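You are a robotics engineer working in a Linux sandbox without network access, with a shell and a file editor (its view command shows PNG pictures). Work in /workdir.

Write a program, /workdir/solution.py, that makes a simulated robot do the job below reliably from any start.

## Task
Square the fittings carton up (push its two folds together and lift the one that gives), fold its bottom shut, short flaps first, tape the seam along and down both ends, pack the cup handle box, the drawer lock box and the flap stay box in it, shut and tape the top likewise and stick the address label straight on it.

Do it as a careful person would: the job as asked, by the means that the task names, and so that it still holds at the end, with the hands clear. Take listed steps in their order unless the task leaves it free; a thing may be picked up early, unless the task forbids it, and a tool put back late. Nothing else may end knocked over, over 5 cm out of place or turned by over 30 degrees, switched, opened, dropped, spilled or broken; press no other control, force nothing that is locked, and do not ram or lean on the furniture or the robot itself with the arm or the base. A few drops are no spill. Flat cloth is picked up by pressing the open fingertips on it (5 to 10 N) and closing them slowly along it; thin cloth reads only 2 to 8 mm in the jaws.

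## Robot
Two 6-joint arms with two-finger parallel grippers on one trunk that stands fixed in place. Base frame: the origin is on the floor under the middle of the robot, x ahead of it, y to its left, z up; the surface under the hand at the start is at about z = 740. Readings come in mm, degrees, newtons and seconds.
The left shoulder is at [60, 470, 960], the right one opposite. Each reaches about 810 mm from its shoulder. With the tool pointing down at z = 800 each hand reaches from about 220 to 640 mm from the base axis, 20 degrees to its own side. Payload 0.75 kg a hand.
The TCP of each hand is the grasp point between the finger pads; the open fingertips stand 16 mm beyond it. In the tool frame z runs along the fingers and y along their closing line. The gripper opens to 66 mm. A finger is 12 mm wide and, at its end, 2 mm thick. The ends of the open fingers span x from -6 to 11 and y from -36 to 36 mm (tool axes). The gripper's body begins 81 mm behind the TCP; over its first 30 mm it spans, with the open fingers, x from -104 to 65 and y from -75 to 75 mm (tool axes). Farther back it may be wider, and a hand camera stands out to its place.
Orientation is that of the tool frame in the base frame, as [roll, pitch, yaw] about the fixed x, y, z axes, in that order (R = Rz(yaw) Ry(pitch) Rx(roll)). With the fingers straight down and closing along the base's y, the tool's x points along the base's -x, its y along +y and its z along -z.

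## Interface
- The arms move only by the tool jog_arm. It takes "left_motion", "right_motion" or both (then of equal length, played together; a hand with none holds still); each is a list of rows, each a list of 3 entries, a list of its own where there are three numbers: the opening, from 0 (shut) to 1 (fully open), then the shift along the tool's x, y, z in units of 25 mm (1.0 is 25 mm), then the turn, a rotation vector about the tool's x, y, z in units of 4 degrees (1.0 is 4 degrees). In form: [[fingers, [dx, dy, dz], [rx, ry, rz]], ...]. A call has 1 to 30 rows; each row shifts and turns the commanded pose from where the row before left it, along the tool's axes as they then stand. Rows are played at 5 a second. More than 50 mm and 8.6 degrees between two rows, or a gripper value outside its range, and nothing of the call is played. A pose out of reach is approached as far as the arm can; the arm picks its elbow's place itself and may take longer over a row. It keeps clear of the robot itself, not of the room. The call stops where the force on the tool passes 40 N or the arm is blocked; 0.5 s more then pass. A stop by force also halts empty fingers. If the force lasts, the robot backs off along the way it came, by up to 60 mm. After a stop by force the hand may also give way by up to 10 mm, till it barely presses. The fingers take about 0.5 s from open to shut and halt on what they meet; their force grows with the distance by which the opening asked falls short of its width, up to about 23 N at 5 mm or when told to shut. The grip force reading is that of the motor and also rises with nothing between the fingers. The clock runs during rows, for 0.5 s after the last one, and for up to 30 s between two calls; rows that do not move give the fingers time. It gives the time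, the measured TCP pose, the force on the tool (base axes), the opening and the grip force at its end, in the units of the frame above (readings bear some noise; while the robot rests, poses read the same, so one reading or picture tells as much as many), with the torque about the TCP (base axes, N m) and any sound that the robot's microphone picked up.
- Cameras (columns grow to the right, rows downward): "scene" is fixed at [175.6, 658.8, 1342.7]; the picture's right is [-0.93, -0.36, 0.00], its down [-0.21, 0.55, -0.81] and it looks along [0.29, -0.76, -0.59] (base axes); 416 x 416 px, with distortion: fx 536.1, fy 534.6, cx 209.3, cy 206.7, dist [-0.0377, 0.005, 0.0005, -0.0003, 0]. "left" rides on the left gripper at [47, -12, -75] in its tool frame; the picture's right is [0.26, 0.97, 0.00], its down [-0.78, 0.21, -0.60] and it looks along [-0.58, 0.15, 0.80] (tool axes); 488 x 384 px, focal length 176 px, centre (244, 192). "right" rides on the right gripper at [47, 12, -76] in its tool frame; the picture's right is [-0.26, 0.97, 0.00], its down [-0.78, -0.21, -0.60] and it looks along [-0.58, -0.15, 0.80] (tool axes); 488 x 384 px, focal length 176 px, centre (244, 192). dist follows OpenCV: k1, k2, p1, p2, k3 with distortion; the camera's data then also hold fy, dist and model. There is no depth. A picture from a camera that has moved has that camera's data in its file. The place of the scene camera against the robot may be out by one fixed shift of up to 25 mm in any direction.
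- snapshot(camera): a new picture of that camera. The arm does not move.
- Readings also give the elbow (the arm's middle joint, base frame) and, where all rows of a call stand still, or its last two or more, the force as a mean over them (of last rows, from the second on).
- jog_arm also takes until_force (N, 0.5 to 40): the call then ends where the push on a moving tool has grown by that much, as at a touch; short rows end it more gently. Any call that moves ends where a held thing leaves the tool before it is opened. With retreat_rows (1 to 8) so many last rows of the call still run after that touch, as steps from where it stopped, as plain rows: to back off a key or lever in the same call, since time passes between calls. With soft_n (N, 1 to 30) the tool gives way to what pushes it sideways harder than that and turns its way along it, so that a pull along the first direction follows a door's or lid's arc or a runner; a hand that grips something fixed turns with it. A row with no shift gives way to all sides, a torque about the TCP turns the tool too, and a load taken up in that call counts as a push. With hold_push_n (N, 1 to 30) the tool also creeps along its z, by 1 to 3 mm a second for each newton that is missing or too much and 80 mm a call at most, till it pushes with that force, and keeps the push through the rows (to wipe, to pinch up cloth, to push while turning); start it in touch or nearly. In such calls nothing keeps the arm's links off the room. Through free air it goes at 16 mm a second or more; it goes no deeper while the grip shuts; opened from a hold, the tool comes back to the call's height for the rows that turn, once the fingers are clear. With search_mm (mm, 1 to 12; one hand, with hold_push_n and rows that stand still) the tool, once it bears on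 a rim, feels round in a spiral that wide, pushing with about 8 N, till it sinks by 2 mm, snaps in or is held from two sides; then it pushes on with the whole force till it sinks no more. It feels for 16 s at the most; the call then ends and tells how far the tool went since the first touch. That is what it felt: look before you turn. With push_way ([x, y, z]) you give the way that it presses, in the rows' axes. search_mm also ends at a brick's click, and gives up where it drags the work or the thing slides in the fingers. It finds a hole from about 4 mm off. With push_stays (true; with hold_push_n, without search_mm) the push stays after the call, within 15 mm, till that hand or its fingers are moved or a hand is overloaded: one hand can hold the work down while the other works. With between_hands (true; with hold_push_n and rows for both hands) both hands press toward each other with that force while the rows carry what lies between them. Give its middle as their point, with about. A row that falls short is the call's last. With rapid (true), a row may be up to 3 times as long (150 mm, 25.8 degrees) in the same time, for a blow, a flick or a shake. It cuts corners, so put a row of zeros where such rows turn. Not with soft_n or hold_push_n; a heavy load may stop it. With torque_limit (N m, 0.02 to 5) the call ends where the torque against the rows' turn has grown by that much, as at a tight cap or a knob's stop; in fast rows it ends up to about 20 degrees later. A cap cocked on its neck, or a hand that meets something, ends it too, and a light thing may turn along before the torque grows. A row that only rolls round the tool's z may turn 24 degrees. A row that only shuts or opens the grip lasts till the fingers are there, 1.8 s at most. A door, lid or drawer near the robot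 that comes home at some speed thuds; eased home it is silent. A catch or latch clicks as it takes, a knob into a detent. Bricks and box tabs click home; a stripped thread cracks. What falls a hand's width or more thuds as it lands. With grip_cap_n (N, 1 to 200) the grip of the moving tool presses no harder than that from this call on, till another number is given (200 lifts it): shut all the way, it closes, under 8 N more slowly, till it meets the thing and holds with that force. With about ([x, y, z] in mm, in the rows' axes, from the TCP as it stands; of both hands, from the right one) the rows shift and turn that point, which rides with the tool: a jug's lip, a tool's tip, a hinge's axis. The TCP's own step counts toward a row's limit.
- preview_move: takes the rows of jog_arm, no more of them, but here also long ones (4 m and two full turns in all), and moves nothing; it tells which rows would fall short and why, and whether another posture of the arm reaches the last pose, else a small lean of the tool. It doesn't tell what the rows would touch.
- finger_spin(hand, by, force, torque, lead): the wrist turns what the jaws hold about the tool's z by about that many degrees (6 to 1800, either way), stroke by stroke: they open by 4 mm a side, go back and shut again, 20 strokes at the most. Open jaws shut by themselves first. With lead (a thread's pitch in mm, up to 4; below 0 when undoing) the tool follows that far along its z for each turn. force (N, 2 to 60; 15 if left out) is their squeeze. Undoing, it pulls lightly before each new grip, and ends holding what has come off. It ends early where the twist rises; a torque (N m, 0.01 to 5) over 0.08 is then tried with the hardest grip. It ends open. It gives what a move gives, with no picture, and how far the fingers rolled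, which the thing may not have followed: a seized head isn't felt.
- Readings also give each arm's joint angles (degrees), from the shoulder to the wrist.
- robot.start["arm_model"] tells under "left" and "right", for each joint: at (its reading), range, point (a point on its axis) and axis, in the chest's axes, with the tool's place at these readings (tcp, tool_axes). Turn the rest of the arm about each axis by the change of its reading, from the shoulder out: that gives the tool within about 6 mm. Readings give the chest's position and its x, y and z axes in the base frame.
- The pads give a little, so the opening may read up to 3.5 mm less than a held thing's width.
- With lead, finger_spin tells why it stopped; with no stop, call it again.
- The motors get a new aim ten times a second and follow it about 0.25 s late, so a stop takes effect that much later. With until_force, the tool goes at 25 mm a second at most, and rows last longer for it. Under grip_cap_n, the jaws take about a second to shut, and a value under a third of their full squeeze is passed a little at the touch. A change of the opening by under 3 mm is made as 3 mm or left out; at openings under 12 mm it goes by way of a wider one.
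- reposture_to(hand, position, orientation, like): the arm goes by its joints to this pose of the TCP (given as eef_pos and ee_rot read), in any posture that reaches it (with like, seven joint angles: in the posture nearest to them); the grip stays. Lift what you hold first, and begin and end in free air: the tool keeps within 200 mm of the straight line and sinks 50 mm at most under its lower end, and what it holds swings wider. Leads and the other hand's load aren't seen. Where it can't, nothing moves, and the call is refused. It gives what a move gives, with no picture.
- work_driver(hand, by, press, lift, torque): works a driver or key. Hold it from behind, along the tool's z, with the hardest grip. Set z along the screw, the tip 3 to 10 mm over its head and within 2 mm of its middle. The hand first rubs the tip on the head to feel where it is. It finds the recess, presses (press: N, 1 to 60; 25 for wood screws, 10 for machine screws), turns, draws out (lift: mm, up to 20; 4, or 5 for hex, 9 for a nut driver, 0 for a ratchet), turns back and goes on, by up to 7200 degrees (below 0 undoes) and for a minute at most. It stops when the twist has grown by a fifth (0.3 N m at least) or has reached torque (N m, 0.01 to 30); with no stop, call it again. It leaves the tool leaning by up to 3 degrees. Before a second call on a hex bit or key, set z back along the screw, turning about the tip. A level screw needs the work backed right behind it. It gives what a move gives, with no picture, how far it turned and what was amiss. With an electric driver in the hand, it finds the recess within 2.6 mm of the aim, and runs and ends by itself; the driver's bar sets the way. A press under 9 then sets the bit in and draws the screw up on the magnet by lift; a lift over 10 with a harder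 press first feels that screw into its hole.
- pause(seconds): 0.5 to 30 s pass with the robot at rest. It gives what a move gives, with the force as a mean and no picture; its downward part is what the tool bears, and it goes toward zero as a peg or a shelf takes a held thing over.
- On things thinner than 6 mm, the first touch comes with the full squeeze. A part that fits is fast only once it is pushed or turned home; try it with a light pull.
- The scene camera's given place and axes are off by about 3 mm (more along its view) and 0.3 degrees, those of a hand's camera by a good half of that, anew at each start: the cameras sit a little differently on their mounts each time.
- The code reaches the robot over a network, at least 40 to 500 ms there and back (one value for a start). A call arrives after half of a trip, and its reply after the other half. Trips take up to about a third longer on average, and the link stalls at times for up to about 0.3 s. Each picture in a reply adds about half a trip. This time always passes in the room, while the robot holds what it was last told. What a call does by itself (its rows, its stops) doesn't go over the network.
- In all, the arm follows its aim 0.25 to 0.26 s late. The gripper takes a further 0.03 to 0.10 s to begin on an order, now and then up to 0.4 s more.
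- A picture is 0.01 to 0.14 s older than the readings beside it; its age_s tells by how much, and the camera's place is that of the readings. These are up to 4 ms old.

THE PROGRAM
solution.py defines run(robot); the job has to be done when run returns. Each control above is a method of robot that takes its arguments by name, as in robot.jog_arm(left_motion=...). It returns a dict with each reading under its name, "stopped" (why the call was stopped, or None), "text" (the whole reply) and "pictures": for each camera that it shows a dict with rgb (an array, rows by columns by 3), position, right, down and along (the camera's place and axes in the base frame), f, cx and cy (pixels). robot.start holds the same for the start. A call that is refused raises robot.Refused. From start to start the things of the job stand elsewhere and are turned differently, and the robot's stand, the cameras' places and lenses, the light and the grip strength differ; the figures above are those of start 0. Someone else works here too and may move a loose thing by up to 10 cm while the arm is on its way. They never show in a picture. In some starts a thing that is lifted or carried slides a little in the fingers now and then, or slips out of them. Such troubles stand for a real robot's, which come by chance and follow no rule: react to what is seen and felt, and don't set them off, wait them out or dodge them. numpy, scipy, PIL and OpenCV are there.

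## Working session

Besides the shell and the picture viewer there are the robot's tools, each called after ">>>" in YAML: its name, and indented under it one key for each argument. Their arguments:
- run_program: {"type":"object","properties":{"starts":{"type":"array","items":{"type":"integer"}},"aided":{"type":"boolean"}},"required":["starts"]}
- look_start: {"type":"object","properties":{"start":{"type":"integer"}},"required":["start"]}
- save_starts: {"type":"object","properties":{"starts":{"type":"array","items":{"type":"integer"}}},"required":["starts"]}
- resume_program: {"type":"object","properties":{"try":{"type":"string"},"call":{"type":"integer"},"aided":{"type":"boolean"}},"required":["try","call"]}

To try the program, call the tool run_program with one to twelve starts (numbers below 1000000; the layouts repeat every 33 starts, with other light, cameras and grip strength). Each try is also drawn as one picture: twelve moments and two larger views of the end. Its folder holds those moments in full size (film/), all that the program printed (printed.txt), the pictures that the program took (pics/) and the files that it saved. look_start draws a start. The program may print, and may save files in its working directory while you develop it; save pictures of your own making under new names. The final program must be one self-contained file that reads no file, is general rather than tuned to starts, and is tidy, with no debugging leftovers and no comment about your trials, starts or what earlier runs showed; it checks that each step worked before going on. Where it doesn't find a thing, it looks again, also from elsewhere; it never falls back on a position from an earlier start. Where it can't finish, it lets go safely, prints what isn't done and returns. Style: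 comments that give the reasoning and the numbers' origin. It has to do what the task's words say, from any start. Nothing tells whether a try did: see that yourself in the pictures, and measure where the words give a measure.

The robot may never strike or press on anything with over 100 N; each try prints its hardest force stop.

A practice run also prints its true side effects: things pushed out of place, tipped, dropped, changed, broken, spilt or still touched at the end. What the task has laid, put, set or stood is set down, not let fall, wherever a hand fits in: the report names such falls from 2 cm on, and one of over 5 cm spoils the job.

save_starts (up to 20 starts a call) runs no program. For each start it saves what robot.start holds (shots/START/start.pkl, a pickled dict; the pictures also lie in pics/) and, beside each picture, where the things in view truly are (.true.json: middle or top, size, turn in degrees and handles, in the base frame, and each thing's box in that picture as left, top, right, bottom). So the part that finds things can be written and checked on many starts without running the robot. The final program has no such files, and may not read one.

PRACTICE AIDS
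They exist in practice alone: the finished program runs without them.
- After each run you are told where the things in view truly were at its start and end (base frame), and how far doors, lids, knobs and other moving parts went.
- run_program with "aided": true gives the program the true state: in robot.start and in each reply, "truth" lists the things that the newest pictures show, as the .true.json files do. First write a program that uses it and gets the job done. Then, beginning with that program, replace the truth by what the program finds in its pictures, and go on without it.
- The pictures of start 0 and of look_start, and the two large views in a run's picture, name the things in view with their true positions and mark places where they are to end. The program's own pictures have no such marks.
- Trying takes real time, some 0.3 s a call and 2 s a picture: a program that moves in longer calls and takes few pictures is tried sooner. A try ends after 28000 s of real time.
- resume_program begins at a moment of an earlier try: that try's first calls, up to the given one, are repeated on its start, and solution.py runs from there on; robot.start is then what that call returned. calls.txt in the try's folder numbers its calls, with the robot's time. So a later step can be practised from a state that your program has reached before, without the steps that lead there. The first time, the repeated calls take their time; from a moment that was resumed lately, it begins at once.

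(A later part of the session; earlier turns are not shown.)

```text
truly, parts that move: fittings carton left bottom flap turns from 90 (shut) to 0 (open) degrees: 0 at the start, 0 to 159.9 on the way, 89.7 at the end; fittings carton front bottom flap turns from 90 (shut) to 0 (open) degrees: 0 at the start, -3.5 to 90.4 on the way, 90 at the end; fittings carton left wall turns from 90 (shut) to 0 (open) degrees: 2 at the start, 2 to 135 on the way, 88.4 at the end; fittings carton back bottom flap turns from 90 (shut) to 0 (open) degrees: 0 at the start, -1.5 to 90.4 on the way, 90 at the end; fittings carton right bottom flap turns from 90 (shut) to 0 (open) degrees: -0 at the start, -0 to 159.3 on the way, 89.7 at the end; fittings carton left top flap turns from 90 (shut) to 0 (open) degrees: 0 at the start, 0 to 161.4 on the way, 91.4 at the end; fittings carton back wall turns from 90 (shut) to 0 (open) degrees: 178 at the start, 45 to 178 on the way, 91.6 at the end; fittings carton front top flap turns from 90 (shut) to 0 (open) degrees: 0 at the start, 0 to 90.4 on the way, 90.2 at the end

start 212: the program ran to its end; ended at 1417 s after 737 calls; force stops 0; side effects: none; picture: runs/118_start212/film.png
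truly, at the start (base frame, mm): cup handle box middle [414.0, 154.0, 761.0], turned 162.0 degrees; fittings carton inside top [498.0, -189.0, 818.0], turned -94.0 degrees; drawer lock box middle [328.0, -3.0, 760.0], turned 177.0 degrees; flap stay box middle [482.0, -8.0, 757.0], turned 162.0 degrees; address label middle [622.0, 61.0, 815.0], turned -98.0 degrees; fittings carton back bottom flap middle [444.0, -335.0, 751.0], turned to 0.0 degrees (shut 90.0, open 0.0); fittings carton left bottom flap middle [460.0, -151.0, 748.0], turned to 0.0 degrees (shut 90.0, open 0.0); fittings carton front bottom flap middle [454.0, -186.0, 742.0], turned to 0.0 degrees (shut 90.0, open 0.0); fittings carton right bottom flap middle [446.0, -371.0, 744.0], turned to -0.0 degrees (shut 90.0, open 0.0); label feeder middle [647.0, 58.0, 777.0], turned -98.0 degrees; fittings carton back wall middle [533.0, -341.0, 751.0], turned to 178.0 degrees (shut 90.0, open 0.0); fittings carton left wall middle [545.0, -157.0, 748.0], turned to 2.0 degrees (shut 90.0, open 0.0); fittings carton right wall middle [530.0, -376.0, 744.0], turned to 2.0 degrees (shut 90.0, open 0.0); fittings carton back top flap middle [621.0, -347.0, 751.0], turned to 0.0 degrees (shut 90.0, open 0.0); fittings carton left top flap middle [630.0, -162.0, 748.0], turned to 0.0 degrees (shut 90.0, open 0.0); fittings carton front top flap middle [631.0, -198.0, 742.0], turned to 0.0 degrees (shut 90.0, open 0.0)
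truly, at the end (base frame, mm): fittings carton middle [405.0, -72.0, 792.0], turned -41.0 degrees; address label middle [373.0, -102.0, 846.0], turned -130.0 degrees; red tape gun middle [456.0, -589.0, 769.0], turned 10.0 degrees; fittings carton back top flap middle [332.0, -162.0, 843.0], turned to 90.0 degrees (shut 90.0, open 0.0); fittings carton right top flap middle [412.0, -180.0, 838.0], turned to 91.8 degrees (shut 90.0, open 0.0); fittings carton back wall middle [307.0, -191.0, 792.0], turned to 91.1 degrees (shut 90.0, open 0.0); fittings carton right wall middle [441.0, -204.0, 792.0], turned to 88.9 degrees (shut 90.0, open 0.0); fittings carton front top flap middle [380.0, -101.0, 843.0], turned to 90.3 degrees (shut 90.0, open 0.0); fittings carton left top flap middle [301.0, -83.0, 839.0], turned to 90.7 degrees (shut 90.0, open 0.0)
truly, parts that move: fittings carton back bottom flap turns from 90 (shut) to 0 (open) degrees: 0 at the start, -0.5 to 90.4 on the way, 90 at the end; fittings carton left bottom flap turns from 90 (shut) to 0 (open) degrees: 0 at the start, 0 to 163.4 on the way, 89.7 at the end; fittings carton front bottom flap turns from 90 (shut) to 0 (open) degrees: 0 at the start, -2.9 to 90.4 on the way, 90 at the end; fittings carton right bottom flap turns from 90 (shut) to 0 (open) degrees: -0 at the start, -0 to 160.2 on the way, 89.7 at the end; fittings carton back wall turns from 90 (shut) to 0 (open) degrees: 178 at the start, 45 to 178 on the way, 91.1 at the end; fittings carton left wall turns from 90 (shut) to 0 (open) degrees: 2 at the start, 2 to 135 on the way, 88.9 at the end; fittings carton right wall turns from 90 (shut) to 0 (open) degrees: 2 at the start, 2 to 135 on the way, 88.9 at the end; fittings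 carton back top flap turns from 90 (shut) to 0 (open) degrees: 0 at the start, -1 to 90.4 on the way, 90 at the end
tape: the thing has left the fingers
tape: the tape gun isn't to be seen
tape: the thing has left the fingers

start 213: the program ran to its end; ended at 1408 s after 796 calls; force stops 1, the hardest at 40 N; side effects: none; picture: runs/118_start213/film.png
truly, at the start (base frame, mm): cup handle box middle [284.0, 47.0, 761.0], turned -84.0 degrees; fittings carton inside top [524.0, -294.0, 818.0], turned -86.0 degrees; drawer lock box middle [524.0, -33.0, 760.0], turned -27.0 degrees; flap stay box middle [406.0, -111.0, 757.0], turned -167.0 degrees; address label middle [447.0, 97.0, 815.0], turned -98.0 degrees; fittings carton left bottom flap middle [481.0, -261.0, 748.0], turned to 0.0 degrees (shut 90.0, open 0.0); label feeder middle [473.0, 94.0, 777.0], turned -98.0 degrees; fittings carton front bottom flap middle [480.0, -296.0, 742.0], turned to 0.0 degrees (shut 90.0, open 0.0); fittings carton back bottom flap middle [489.0, -446.0, 751.0], turned to 0.0 degrees (shut 90.0, open 0.0); fittings carton left wall middle [566.0, -256.0, 748.0], turned to 2.0 degrees (shut 90.0, open 0.0); fittings carton back wall middle [578.0, -441.0, 751.0], turned to 178.0 degrees (shut 90.0, open 0.0); fittings carton left top flap middle [651.0, -251.0, 748.0], turned to 0.0 degrees (shut 90.0, open 0.0); fittings carton front top flap middle [657.0, -285.0, 742.0], turned to 0.0 degrees (shut 90.0, open 0.0); fittings carton back top flap middle [666.0, -435.0, 751.0], turned to 0.0 degrees (shut 90.0, open 0.0); red tape gun middle [416.0, -633.0, 769.0], turned 21.0 degrees; leaflet middle [797.0, -370.0, 873.0], turned -87.0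 degrees
truly, at the end (base frame, mm): fittings carton middle [404.0, -62.0, 792.0], turned -39.0 degrees; address label middle [371.0, -88.0, 845.0], turned -129.0 degrees; red tape gun middle [412.0, -630.0, 769.0], turned 21.0 degrees; fittings carton back top flap middle [334.0, -154.0, 843.0], turned to 90.0 degrees (shut 90.0, open 0.0); fittings carton back wall middle [309.0, -183.0, 792.0], turned to 91.4 degrees (shut 90.0, open 0.0); fittings carton right top flap middle [413.0, -170.0, 837.0], turned to 92.9 degrees (shut 90.0, open 0.0); fittings carton right wall middle [443.0, -194.0, 792.0], turned to 88.6 degrees (shut 90.0, open 0.0); label feeder middle [473.0, 94.0, 777.0], turned -98.0 degrees; fittings carton front top flap middle [380.0, -92.0, 843.0], turned to 90.3 degrees (shut 90.0, open 0.0); fittings carton left top flap middle [300.0, -76.0, 839.0], turned to 90.0 degrees (shut 90.0, open 0.0); fittings carton left wall middle [270.0, -52.0, 792.0], turned to 88.6 degrees (shut 90.0, open 0.0)
truly, parts that move: fittings carton left bottom flap turns from 90 (shut) to 0 (open) degrees: 0 at the start, 0 to 160.2 on the way, 89.7 at the end; fittings carton front bottom flap turns from 90 (shut) to 0 (open) degrees: 0 at the start, -3.3 to 90.4 on the way, 90 at the end; fittings carton back bottom flap turns from 90 (shut) to 0 (open) degrees: 0 at the start, -1.5 to 90.4 on the way, 90 at the end; fittings carton left wall turns from 90 (shut) to 0 (open) degrees: 2 at the start, 2 to 135 on the way, 88.6 at the end; fittings carton back wall turns from 90 (shut) to 0 (open) degrees: 178 at the start, 45 to 178 on the way, 91.4 at the end; fittings carton left top flap turns from 90 (shut) to 0 (open) degrees: 0 at the start, 0 to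 129.2 on the way, 90 at the end; fittings carton front top flap turns from 90 (shut) to 0 (open) degrees: 0 at the start, -0.2 to 90.5 on the way, 90.3 at the end; fittings carton back top flap turns from 90 (shut) to 0 (open) degrees: 0 at the start, -0.9 to 90.6 on the way, 90 at the end
roll: the carton has been moved
roll: the carton has been moved
roll: row 4 (row 4: the arm would meet the robot's body; short by 20.0 mm and 0.0 degrees)
roll: the carton has been moved
fold short flaps: the carton has been moved
fold short flaps: stopped in row 6 (left hand): the force on the tool passed its limit at 40 N (the readings are from after the stop); the commanded pose is now the measured one

start 229: the program ran to its end; ended at 1156 s after 610 calls; force stops 0; side effects: none; picture: runs/118_start229/film.png
truly, at the start (base frame, mm): fittings carton middle [400.0, -307.0, 742.0], turned -113.0 degrees; cup handle box middle [276.0, 46.0, 761.0], turned -3.0 degrees; fittings carton inside top [359.0, -289.0, 818.0], turned -113.0 degrees; drawer lock box middle [336.0, 155.0, 760.0], turned 129.0 degrees; flap stay box middle [472.0, -101.0, 757.0], turned -30.0 degrees; address label middle [488.0, 47.0, 815.0], turned -64.0 degrees; fittings carton front top flap middle [482.0, -341.0, 742.0], turned to 0.0 degrees (shut 90.0, open 0.0); label feeder middle [511.0, 59.0, 777.0], turned -64.0 degrees; fittings carton left top flap middle [492.0, -308.0, 748.0], turned to 0.0 degrees (shut 90.0, open 0.0); fittings carton back top flap middle [423.0, -479.0, 751.0], turned to 0.0 degrees (shut 90.0, open 0.0); fittings carton left wall middle [414.0, -274.0, 748.0], turned to 2.0 degrees (shut 90.0, open 0.0); fittings carton back wall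 middle [342.0, -445.0, 751.0], turned to 178.0 degrees (shut 90.0, open 0.0); leaflet middle [704.0, -409.0, 873.0], turned -86.0 degrees; fittings carton left bottom flap middle [336.0, -241.0, 748.0], turned to 0.0 degrees (shut 90.0, open 0.0); fittings carton front bottom flap middle [318.0, -272.0, 742.0], turned to 0.0 degrees (shut 90.0, open 0.0); fittings carton back bottom flap middle [260.0, -410.0, 751.0], turned to 0.0 degrees (shut 90.0, open 0.0)
truly, at the end (base frame, mm): fittings carton middle [401.0, -161.0, 792.0], turned -62.0 degrees; address label middle [344.0, -145.0, 845.0], turned -153.0 degrees; fittings carton right top flap middle [368.0, -263.0, 839.0], turned to 90.0 degrees (shut 90.0, open 0.0); fittings carton right wall middle [386.0, -296.0, 792.0], turned to 89.3 degrees (shut 90.0, open 0.0); fittings carton back top flap middle [300.0, -216.0, 843.0], turned to 90.0 degrees (shut 90.0, open 0.0); fittings carton back wall middle [266.0, -234.0, 792.0], turned to 90.7 degrees (shut 90.0, open 0.0); fittings carton front top flap middle [368.0, -178.0, 843.0], turned to 90.3 degrees (shut 90.0, open 0.0); red tape gun middle [410.0, -676.0, 769.0], turned 24.0 degrees; fittings carton left top flap middle [300.0, -132.0, 839.0], turned to 90.0 degrees (shut 90.0, open 0.0); fittings carton left wall middle [282.0, -98.0, 792.0], turned to 89.3 degrees (shut 90.0, open 0.0); label feeder middle [511.0, 59.0, 777.0], turned -64.0 degrees; leaflet middle [704.0, -409.0, 873.0], turned -86.0 degrees
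truly, parts that move: fittings carton front top flap turns from 90 (shut) to 0 (open) degrees: 0 at the start, -0.4 to 90.3 on the way, 90.3 at the end; fittings carton left top flap turns from 90 (shut) to 0 (open) degrees: 0 at the start, 0 to 160.2 on the way, 90 at the end; fittings carton back top flap turns from 90 (shut) to 0 (open) degrees: 0 at the start, -0.8 to 90.3 on the way, 90 at the end; fittings carton left wall turns from 90 (shut) to 0 (open) degrees: 2 at the start, 2 to 135 on the way, 89.3 at the end; fittings carton back wall turns from 90 (shut) to 0 (open) degrees: 178 at the start, 45 to 178 on the way, 90.7 at the end; fittings carton left bottom flap turns from 90 (shut) to 0 (open) degrees: 0 at the start, 0 to 163.8 on the way, 89.7 at the end; fittings carton front bottom flap turns from 90 (shut) to 0 (open) degrees: 0 at the start, -4.2 to 90.5 on the way, 90 at the end; fittings carton back bottom flap turns from 90 (shut) to 0 (open) degrees: 0 at the start, -1.5 to 90.4 on the way, 90 at the end

start 250: the program ran to its end; ended at 1037 s after 592 calls; force stops 0; side effects: none; picture: runs/118_start250/film.png
truly, at the start (base frame, mm): cup handle box middle [286.0, 41.0, 761.0], turned 112.0 degrees; fittings carton inside top [385.0, -189.0, 818.0], turned -118.0 degrees; drawer lock box middle [401.0, 3.0, 760.0], turned -12.0 degrees; flap stay box middle [524.0, 20.0, 757.0], turned -176.0 degrees; address label middle [539.0, 165.0, 815.0], turned -118.0 degrees; fittings carton back bottom flap middle [275.0, -300.0, 751.0], turned to 0.0 degrees (shut 90.0, open 0.0); fittings carton back wall middle [353.0, -342.0, 751.0], turned to 178.0 degrees (shut 90.0, open 0.0); fittings carton front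 bottom flap middle [346.0, -168.0, 742.0], turned to 0.0 degrees (shut 90.0, open 0.0); fittings carton left bottom flap middle [366.0, -139.0, 748.0], turned to 0.0 degrees (shut 90.0, open 0.0); fittings carton left wall middle [441.0, -179.0, 748.0], turned to 2.0 degrees (shut 90.0, open 0.0); fittings carton back top flap middle [431.0, -384.0, 751.0], turned to 0.0 degrees (shut 90.0, open 0.0); fittings carton front top flap middle [503.0, -252.0, 742.0], turned to 0.0 degrees (shut 90.0, open 0.0); fittings carton left top flap middle [516.0, -220.0, 748.0], turned to 0.0 degrees (shut 90.0, open 0.0); label feeder middle [562.0, 153.0, 777.0], turned -118.0 degrees; leaflet middle [727.0, -219.0, 873.0], turned -86.0 degrees; red tape gun middle [513.0, -568.0, 769.0], turned 14.0 degrees
truly, at the end (base frame, mm): fittings carton middle [414.0, -61.0, 792.0], turned -40.0 degrees; address label middle [378.0, -87.0, 845.0], turned -130.0 degrees; red tape gun middle [502.0, -571.0, 769.0], turned 14.0 degrees; fittings carton back top flap middle [342.0, -151.0, 843.0], turned to 90.0 degrees (shut 90.0, open 0.0); fittings carton back wall middle [318.0, -181.0, 792.0], turned to 91.0 degrees (shut 90.0, open 0.0); fittings carton right wall middle [452.0, -192.0, 792.0], turned to 89.0 degrees (shut 90.0, open 0.0); label feeder middle [562.0, 153.0, 777.0], turned -118.0 degrees; fittings carton front top flap middle [390.0, -90.0, 843.0], turned to 90.3 degrees (shut 90.0, open 0.0); fittings carton left top flap middle [310.0, -73.0, 838.0], turned to 92.3 degrees (shut 90.0, open 0.0); fittings carton left wall middle [280.0, -49.0, 792.0], turned to 89.0 degrees (shut 90.0, open 0.0)
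truly, parts that move: fittings carton back bottom flap turns from 90 (shut) to 0 (open) degrees: 0 at the start, 0 to 90.3 on the way, 90 at the end; fittings carton back wall turns from 90 (shut) to 0 (open) degrees: 178 at the start, 45 to 178 on the way, 91 at the end; fittings carton front bottom flap turns from 90 (shut) to 0 (open) degrees: 0 at the start, -2.1 to 90.3 on the way, 90 at the end; fittings carton left bottom flap turns from 90 (shut) to 0 (open) degrees: 0 at the start, 0 to 161.1 on the way, 89.7 at the end; fittings carton left wall turns from 90 (shut) to 0 (open) degrees: 2 at the start, 2 to 135 on the way, 89 at the end; fittings carton back top flap turns from 90 (shut) to 0 (open) degrees: 0 at the start, -1.3 to 90.4 on the way, 90 at the end; fittings carton front top flap turns from 90 (shut) to 0 (open) degrees: 0 at the start, 0 to 90.4 on the way, 90.3 at the end; fittings carton left top flap turns from 90 (shut) to 0 (open) degrees: 0 at the start, 0 to 164.1 on the way, 92.3 at the end
```

View /workdir/runs/118_start208/film.png

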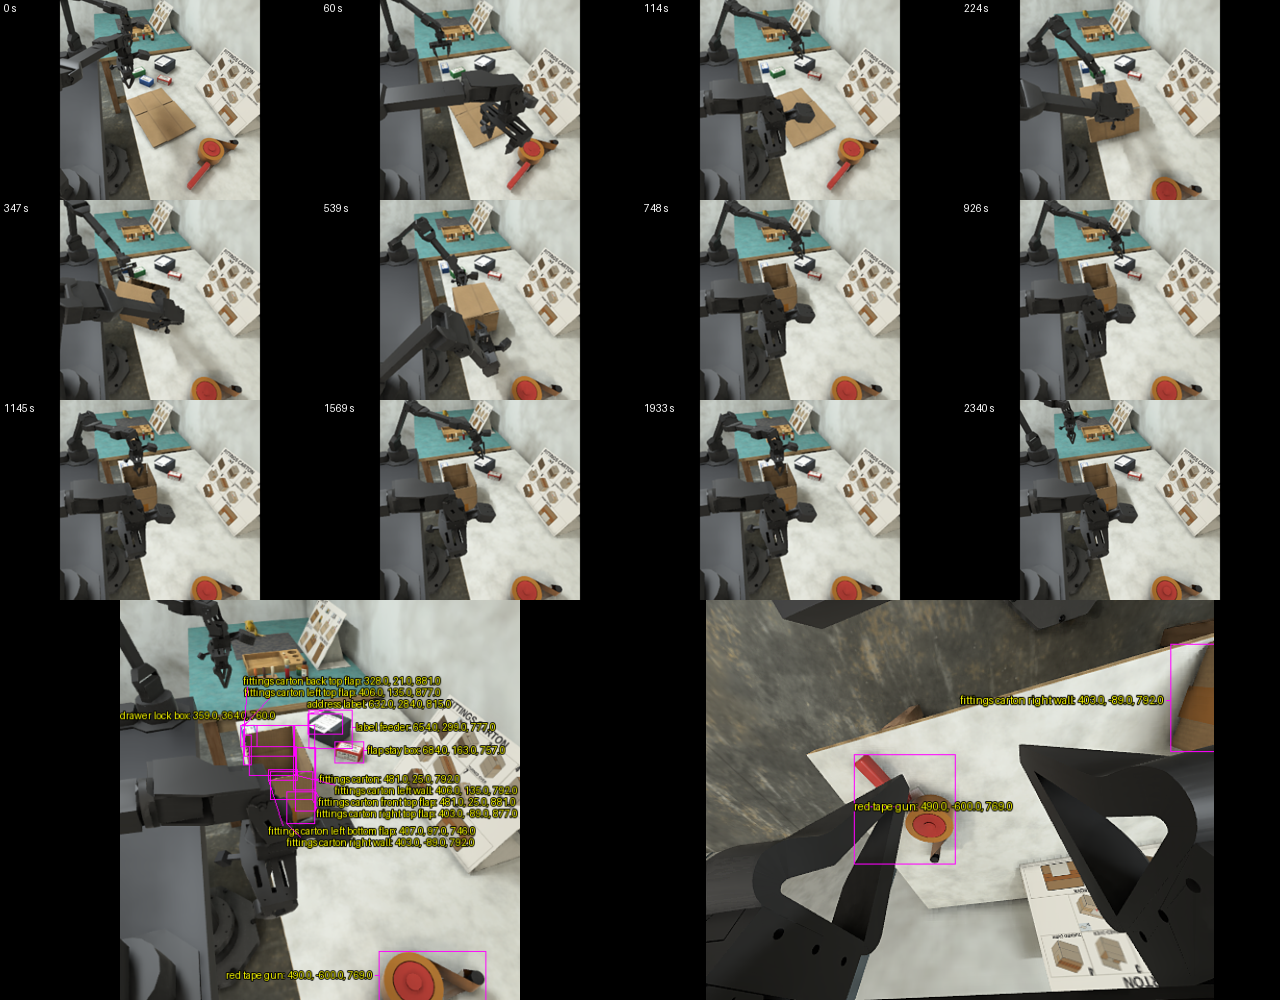

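```bash
cd /workdir && cat src/4_job.py
```

```text
# ---------------------------------------------------------------- the job

# Survey poses: the tips' place, the way and angle of the lean, and a roll about the fingers. Between
# them every joint turns widely, and both cameras see the leaflet, the boxes and the carton.
SURVEY = {"left": [((300, 230, 980), 0, -12, 0), ((400, 330, 970), -75, 40, 0), ((450, 150, 940), -100, 25, -30),
                   ((350, 30, 950), -10, 35, 0), ((300, 120, 1000), 30, 20, 20), ((430, 200, 1010), -30, -5, 0)],
          "right": [((300, -300, 980), 0, -12, 0), ((420, -470, 970), 60, 35, 0), ((470, -300, 950), 100, 25, 30),
                    ((340, -240, 950), 15, 35, 0), ((300, -400, 1000), -25, 15, -20), ((430, -480, 1010), 20, -5, 0)]}
REST = {"left": (310, 330, 1000.0), "right": (310, -450, 1000.0)}
DEPTH, OFF_MIDDLE = 25.0, 12.0   # the fingertips on a box: below its top, and from its middle when it is packed
PLATE = Block(60, 0, 0, 240, 1300, 150)   # the arms' base plate, with the 20 mm that the robot keeps from it


def gaze(target, way, tilt, far):
    """The fingers point at the target: the camera sees best along them."""
    R = lean(heading(way), tilt)
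    return Aim(target - R @ (20, 0, far), R, JAWS)


def reachable(arm, aims, room=5):
    aims = [aims] if isinstance(aims, Aim) else aims
    return any(arm.follow(q, aims[1:]) > room for q in arm.solve(*aims[0][:2]))


class Hands:
    """Ways of moving and looking that all the steps share."""

    plate = PLATE

    def __init__(self, robot):
        self.body = Body(robot)
        self.left, self.right = self.arms = self.body.arms
        self.move, self.rise = self.body.move, self.body.rise

    def both(self, pose, *stations):
        """The plan that takes each arm through pose(arm, *station) for each station."""
        return {arm: [pose(arm, *station) for station in stations] for arm in self.arms}

    def approach(self, plan, **options):
        """Through free air to the plan's first aims, and on through the rest, ready for exact work."""
        self.body.enter(plan)
        if any(len(aims) > 1 for aims in plan.values()):
            self.move(plan, **options)
        demand(max(size(self.body.lag(arm)) for arm in plan) < 22, "something is in the hand's way")
        self.body.trim(*plan)

    def settle(self, arm):
        """In free air: friction leaves a hand up to 5 mm off its aim, which is asked for again till it is there."""
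        for _ in range(3):
            if size(self.body.lag(arm)) > 1.5:
                self.body.trim(arm)
                self.move({arm: arm.aim})

    def bear(self, plan, force):
        """From 9 mm above its aim each hand sinks till it presses with this force; gives how far above the aim
        that is. Fingertips that can't slide are stiff, 4 N for each mm, so no picture is exact enough for it."""
        free, heights = {arm: self.body.force(arm)[2] for arm in plan}, dict.fromkeys(plan, 9.0)
        for _ in range(14):
            self.move({arm: aim.moved(Z * heights[arm]) for arm, aim in plan.items()}, 8)
            missing = {arm: force - self.body.force(arm)[2] + free[arm] for arm in plan}
            if max(missing.values()) < 0:
                return heights
            for arm in plan:
                heights[arm] -= np.clip(missing[arm] / 3, 1.5, 4) * (missing[arm] >= 0)
        raise Hitch("there is nothing under the fingertips")

    def look(self, plan):
        self.body.enter(plan)
        return self.pictures(*plan)

    def vantage(self, arm, target, way, tilt, far=210):
        """The pose for a look at the target that comes nearest to this way and tilt."""
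        for back, (swing, by) in product((0, 80, 160), sorted(product(range(-60, 61, 15), range(-20, 51, 10)), key=size)):
            aim = gaze(target, way + swing, tilt + by, far + back)
            if reachable(arm, aim, 10):
                return aim
        raise Hitch(f"the {arm.name} hand can't get a look at {target.round()}")

    def pictures(self, *arms):
        return [self.body.picture(arm) for arm in arms]

    def grip(self, arm, gap=0):
        self.move({arm: arm.aim.opened(gap)}, rest=3)

    def rest(self, *arms):
        """Up, and out of the way of the other arm."""
        for arm in arms:
            self.rise(arm)
        self.body.enter({arm: Aim(np.array(REST[arm.name]), lean(X, 0), JAWS) for arm in arms})

    def withdraw(self):
        """After a hitch: lets go, and backs out along the fingers."""
        for arm in self.arms:
            self.body.reckon(arm)
            arm.load, arm.trim = (0.0, np.zeros(3)), np.zeros(6)
        for way_out, arm in product((lambda arm: self.grip(arm, min(JAWS, self.body.gap(arm) + 25)),
                                     lambda arm: self.move({arm: arm.aim.moved(Z * 15 - arm.aim.R[:, 2] * 50)}, mm=12),
                                     self.rest), self.arms):
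            with suppress(Hitch):
                way_out(arm)

    def attempt(self, step, *arguments, tries=4):
        """Every step begins by looking, so after a hitch it can simply be begun again. The robot keeps off its
        plate by its readings, which are out by a centimetre: where it objects, the plate is given more room."""
        for tries_left in range(tries - 1, -1, -1):
            try:
                return step(*arguments)
            except Hitch as hitch:
                print(f"{step.__name__.replace('_', ' ')}: {hitch}")
                self.plate = self.plate._replace(x=self.plate.x + 8) if "robot's body" in str(hitch) else PLATE
                self.withdraw()
                if not tries_left:
                    raise


class Bench(Hands):
    """What is known of the things on the table, and the handling of the small boxes."""

    kerb = 165   # boxes to the left of this leave the hands all the room that they can use; it gives way on a narrow table

    def survey(self):
        views = self.pictures(*self.arms)
        for poses in zip(SURVEY["left"], SURVEY["right"]):
            views += self.look({arm: Aim(np.array(p, float), lean(heading(way), tilt) @ turn(Z, roll))
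                                for arm, (p, way, tilt, roll) in zip(self.arms, poses)})
        demand(calibrate(self.arms, views) > 40, "too little is to be seen to check the arms by")
        for arm in self.arms:
            self.body.reckon(arm)
        self.near_edge, self.left_edge = find_table(views)
        self.feeder, self.label = find_feeder(views[::2], (self.near_edge + 120, 780), (-100, self.left_edge - 40))
        self.carton = find_flat_carton(views[1::2])
        self.gun = find_gun(views[1::2], self.carton)
        self.boxes = {colour: find_box(views[2::2], colour, self.screen) for colour in BOXES}

    @property
    def screen(self):
        """What is left out of a picture when a box is looked for: the feeder hides them, and the gun is red too."""
        return [block.corners() for block in (self.feeder, self.label, *self.gun.blocks())]

    def sweep(self, arm):
        """Views of this arm's side of the table, for a thing that isn't where it was."""
        self.rest(*self.arms)
        return [view for p, way, tilt, roll in SURVEY[arm.name]
                for view in self.look({arm: Aim(np.array(p, float) + Z * 60, lean(heading(way), tilt) @ turn(Z, roll))})]

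    def obstacles(self, *but):
        """All that stands on the table but the named things. The flat carton is in no hand's way."""
        carton = [self.carton.block()] if self.carton.lower_shut and "carton" not in but else []
        return [self.feeder, self.label, *self.gun.blocks(), *carton] + [box for colour, box in self.boxes.items() if colour not in but]

    def clear(self, aims, *but):
        points = hand(aims)
        return all(thing.distance(points) > 4 for thing in [self.plate, *self.obstacles(*but)])

    def drag(self, routes, force=7):
        """Presses the shut fingertips on a thing's top and draws it along the routes."""
        self.approach({arm: [aims[0].moved(Z * 90), aims[0].moved(Z * 25)] for arm, aims in routes.items()})
        heights = self.bear({arm: aims[0] for arm, aims in routes.items()}, 4)
        self.move({arm: [aim._replace(push=force * (0.4 * unit(aims[-1].p - aims[0].p + 1e-3) - Z)).moved(Z * heights[arm]) for aim in aims]
                   for arm, aims in routes.items()}, 14, 5)
        self.move({arm: [Aim(arm.aim.p + Z * up, arm.aim.R) for up in (8, 90)] for arm in routes}, 20)

    def pressing(self, arm, places, top, but="carton", tilts=(15, 0, -20, 30, 45, 55)):
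        """Aims for dragging through these places, leaning no more than need be; None if there are none."""
        for tilt, swing in product(tilts, (0, 25, -25, 50, -50)):
            aims = [Aim(point(xy, top), lean(heading(bearing(point(xy, 0) - arm.shoulder) + swing), tilt), 0) for xy in places]
            if reachable(arm, [aims[0].moved(Z * 90), *aims, aims[-1].moved(Z * 90)]) and self.clear(aims, but):
                return aims
        return None

    # ---- boxes

    def grip_on(self, box, way, offset, tilt=0, slack=20):
        """Jaws across the box, `offset` from its middle along `way`."""
        way = heading(box.yaw + way)
        return Aim(point(box.at() + way * offset, TABLE + box.height - DEPTH), lean(way, tilt), min(JAWS, box.width + slack))

    def can_grip(self, aim, *gone):
        return self.clear([aim], *gone) and reachable(self.left, [aim.moved(Z * 120), aim])

    def grips(self, colour, box):
        return ((way, offset, tilt, slack) for slack, tilt, offset, way in product((20, 9), (0, 20, 35), (0, 20, -20), (0, 180))
                if self.can_grip(self.grip_on(box, way, offset, tilt, slack), colour))

    def packing_grips(self, colour, box, margin=0):
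        """The ways in which it can be gripped for packing, when the carton stands by and the boxes before it are gone."""
        gone = list(BOXES)[:list(BOXES).index(colour) + 1]
        carton = self.carton if self.carton.lower_shut else Carton(max(305, self.near_edge + 90), 10, 90, lower_shut=1)
        return [way for way in (0, 180) if self.can_grip(aim := self.grip_on(box, way, OFF_MIDDLE, 0, 20 + 2 * margin), *gone)
                and carton.block().distance(hand([aim])) > 4 + margin]

    def locate(self, colour):
        """Looks at a box from above its last place, and for it if it isn't there."""
        box = self.boxes[colour]
        views = self.look({self.left: self.vantage(self.left, box.at(), bearing(box.at() - self.left.shoulder), 10, 190)})
        try:
            self.boxes[colour] = find_box(views, colour, self.screen)
        except Hitch:
            self.boxes[colour] = find_box(self.sweep(self.left), colour, self.screen)

    def take(self, colour, *grip):
        """Grips a box, after a last look from just above it."""
        arm, box = self.left, self.boxes[colour]
        self.rise(arm, 880)
        self.approach({arm: [self.grip_on(box, *grip).moved(Z * up) for up in (120, 70)]})
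        seen = self.boxes[colour] = find_box(self.pictures(arm), colour, self.screen, box)
        demand(size(np.subtract(seen, box)[:3]) < 15, f"the {BOX_NAMES[colour]} has been moved")
        aim = self.grip_on(seen, *grip)
        self.approach({arm: aim.moved(Z * 32)}, mm=15)
        self.move({arm: aim}, mm=8, until_force=20)
        self.grip(arm)
        demand(abs(self.body.gap(arm) - box.width + 2) < 5, f"the {BOX_NAMES[colour]} isn't in the jaws")

    def parking(self, colour):
        """Places on the left of the table, clear of the hands' work on the carton. The nearest come first,
        but a row that is filled from the near edge on leaves the most room for the others."""
        box = self.boxes[colour]
        spots = [box._replace(x=x, y=y, yaw=yaw) for x in np.arange(260, 640, 15) for y in np.arange(155, 420, 15) for yaw in (0, 45, 90, 135)]
        spots.sort(key=lambda spot: size(np.subtract(spot, box)[:2]) + spot.x + abs(spot.yaw - 90) / 2)
        for self.kerb in range(self.kerb, 119, -15):
            if found := list(islice((spot for spot in spots if self.parked(colour, spot, 6)), 12)):
                return found
        return []

    def parked(self, colour, box, margin=0):
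        """It lies beyond the kerb, can be gripped when its turn comes, and leaves room to grip those before it."""
        rim, before = box.rim(), [self.boxes[other] for other in list(self.boxes)[:list(self.boxes).index(colour)]]
        return (rim[:, 1].min() > self.kerb + margin and box.y < self.left_edge - 25 - margin and box.x > self.near_edge + 25 + margin
                and all(thing.distance(rim) > 15 + 2 * margin for thing in self.obstacles(colour))
                and self.packing_grips(colour, box, margin)
                and all(box.distance(hand([self.grip_on(other, way, OFF_MIDDLE)])) > 4 + margin
                        for other in before if other.y > self.kerb for way in (0, 180)))

    def park(self, colour):
        """Sets a box aside. One that the fingers can't get round is first drawn out by its top."""
        self.locate(colour)
        for _ in range(5):
            box = self.boxes[colour]
            if self.parked(colour, box):
                return
            spots = self.parking(colour)
            demand(spots, f"there is no room for the {BOX_NAMES[colour]}")
            for spot, grip, by in product(spots, self.grips(colour, box), (0, 180)):
                spot = spot._replace(yaw=spot.yaw + by)
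                start, end = self.grip_on(box, *grip), self.grip_on(spot, *grip)
                passed = [thing.height for thing in self.obstacles(colour)
                          if thing.distance(np.linspace(box.at(), spot.at(), 12)) < 70]
                route = [aim.moved(Z * up).opened(0) for aim, up in zip((start, start, end, end), (0, *[max(passed, default=12) + 15] * 2, 12))]
                passing = [Aim(*between(*route[1:3], share), box.width) for share in np.linspace(0, 1, 7)]
                if self.can_grip(end, colour) and self.clear(passing, colour) and reachable(self.left, [start.moved(Z * 120), *route]):
                    self.take(colour, *grip)
                    self.boxes[colour] = box._replace(x=(box.x + spot.x) / 2, y=(box.y + spot.y) / 2)
                    self.move({self.left: route[1:]}, mm=25, holding=box.width)
                    self.move({self.left: end.opened(0)}, mm=5, rest=0)
                    self.grip(self.left, end.gap)
                    self.move({self.left: end.moved(Z * 90)}, mm=20)
                    self.boxes[colour] = spot
                    self.boxes[colour] = find_box(self.pictures(self.left), colour, self.screen, spot)
                    break
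            else:
                self.draw_out(colour)
        demand(self.parked(colour, self.boxes[colour]), f"the {BOX_NAMES[colour]} is still in the way")

    def draw_out(self, colour):
        """Either hand draws it to the nearest place where the left one can grip it, if need be pushing the carton."""
        box = self.boxes[colour]
        for avoided, far, way, arm in product(([self.carton.block()], []), (40, 80, 120, 160), range(0, 360, 20), self.arms):
            places = np.linspace(box.at(), box.at() + far * heading(way), 5)
            goal, swept = box._replace(x=places[-1, 0], y=places[-1, 1]), np.concatenate([box.rim() + place - box.at() for place in places[1:]])
            if (goal.x > self.near_edge + 20 and goal.y < self.left_edge - 30
                    and all(thing.distance(swept) > 3 for thing in self.obstacles(colour) + avoided)
                    and len(list(islice(self.grips(colour, goal), 4))) == 4
                    and (aims := self.pressing(arm, places - 8 * heading(way), TABLE + box.height, colour))):
                self.rest(*self.arms)
                self.drag({arm: aims}, 8)
                self.boxes[colour] = goal
                self.rest(self.right)
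                return self.locate(colour)
        raise Hitch(f"the {BOX_NAMES[colour]} can't be got at")

    def clear_the_way(self):
        for colour in sorted(self.boxes, key=lambda colour: size(self.boxes[colour].at() - (250, 300, TABLE))):
            if not self.parked(colour, self.boxes[colour]):
                with suppress(Hitch):   # then the work on the carton has to go round it
                    self.attempt(self.park, colour)
```

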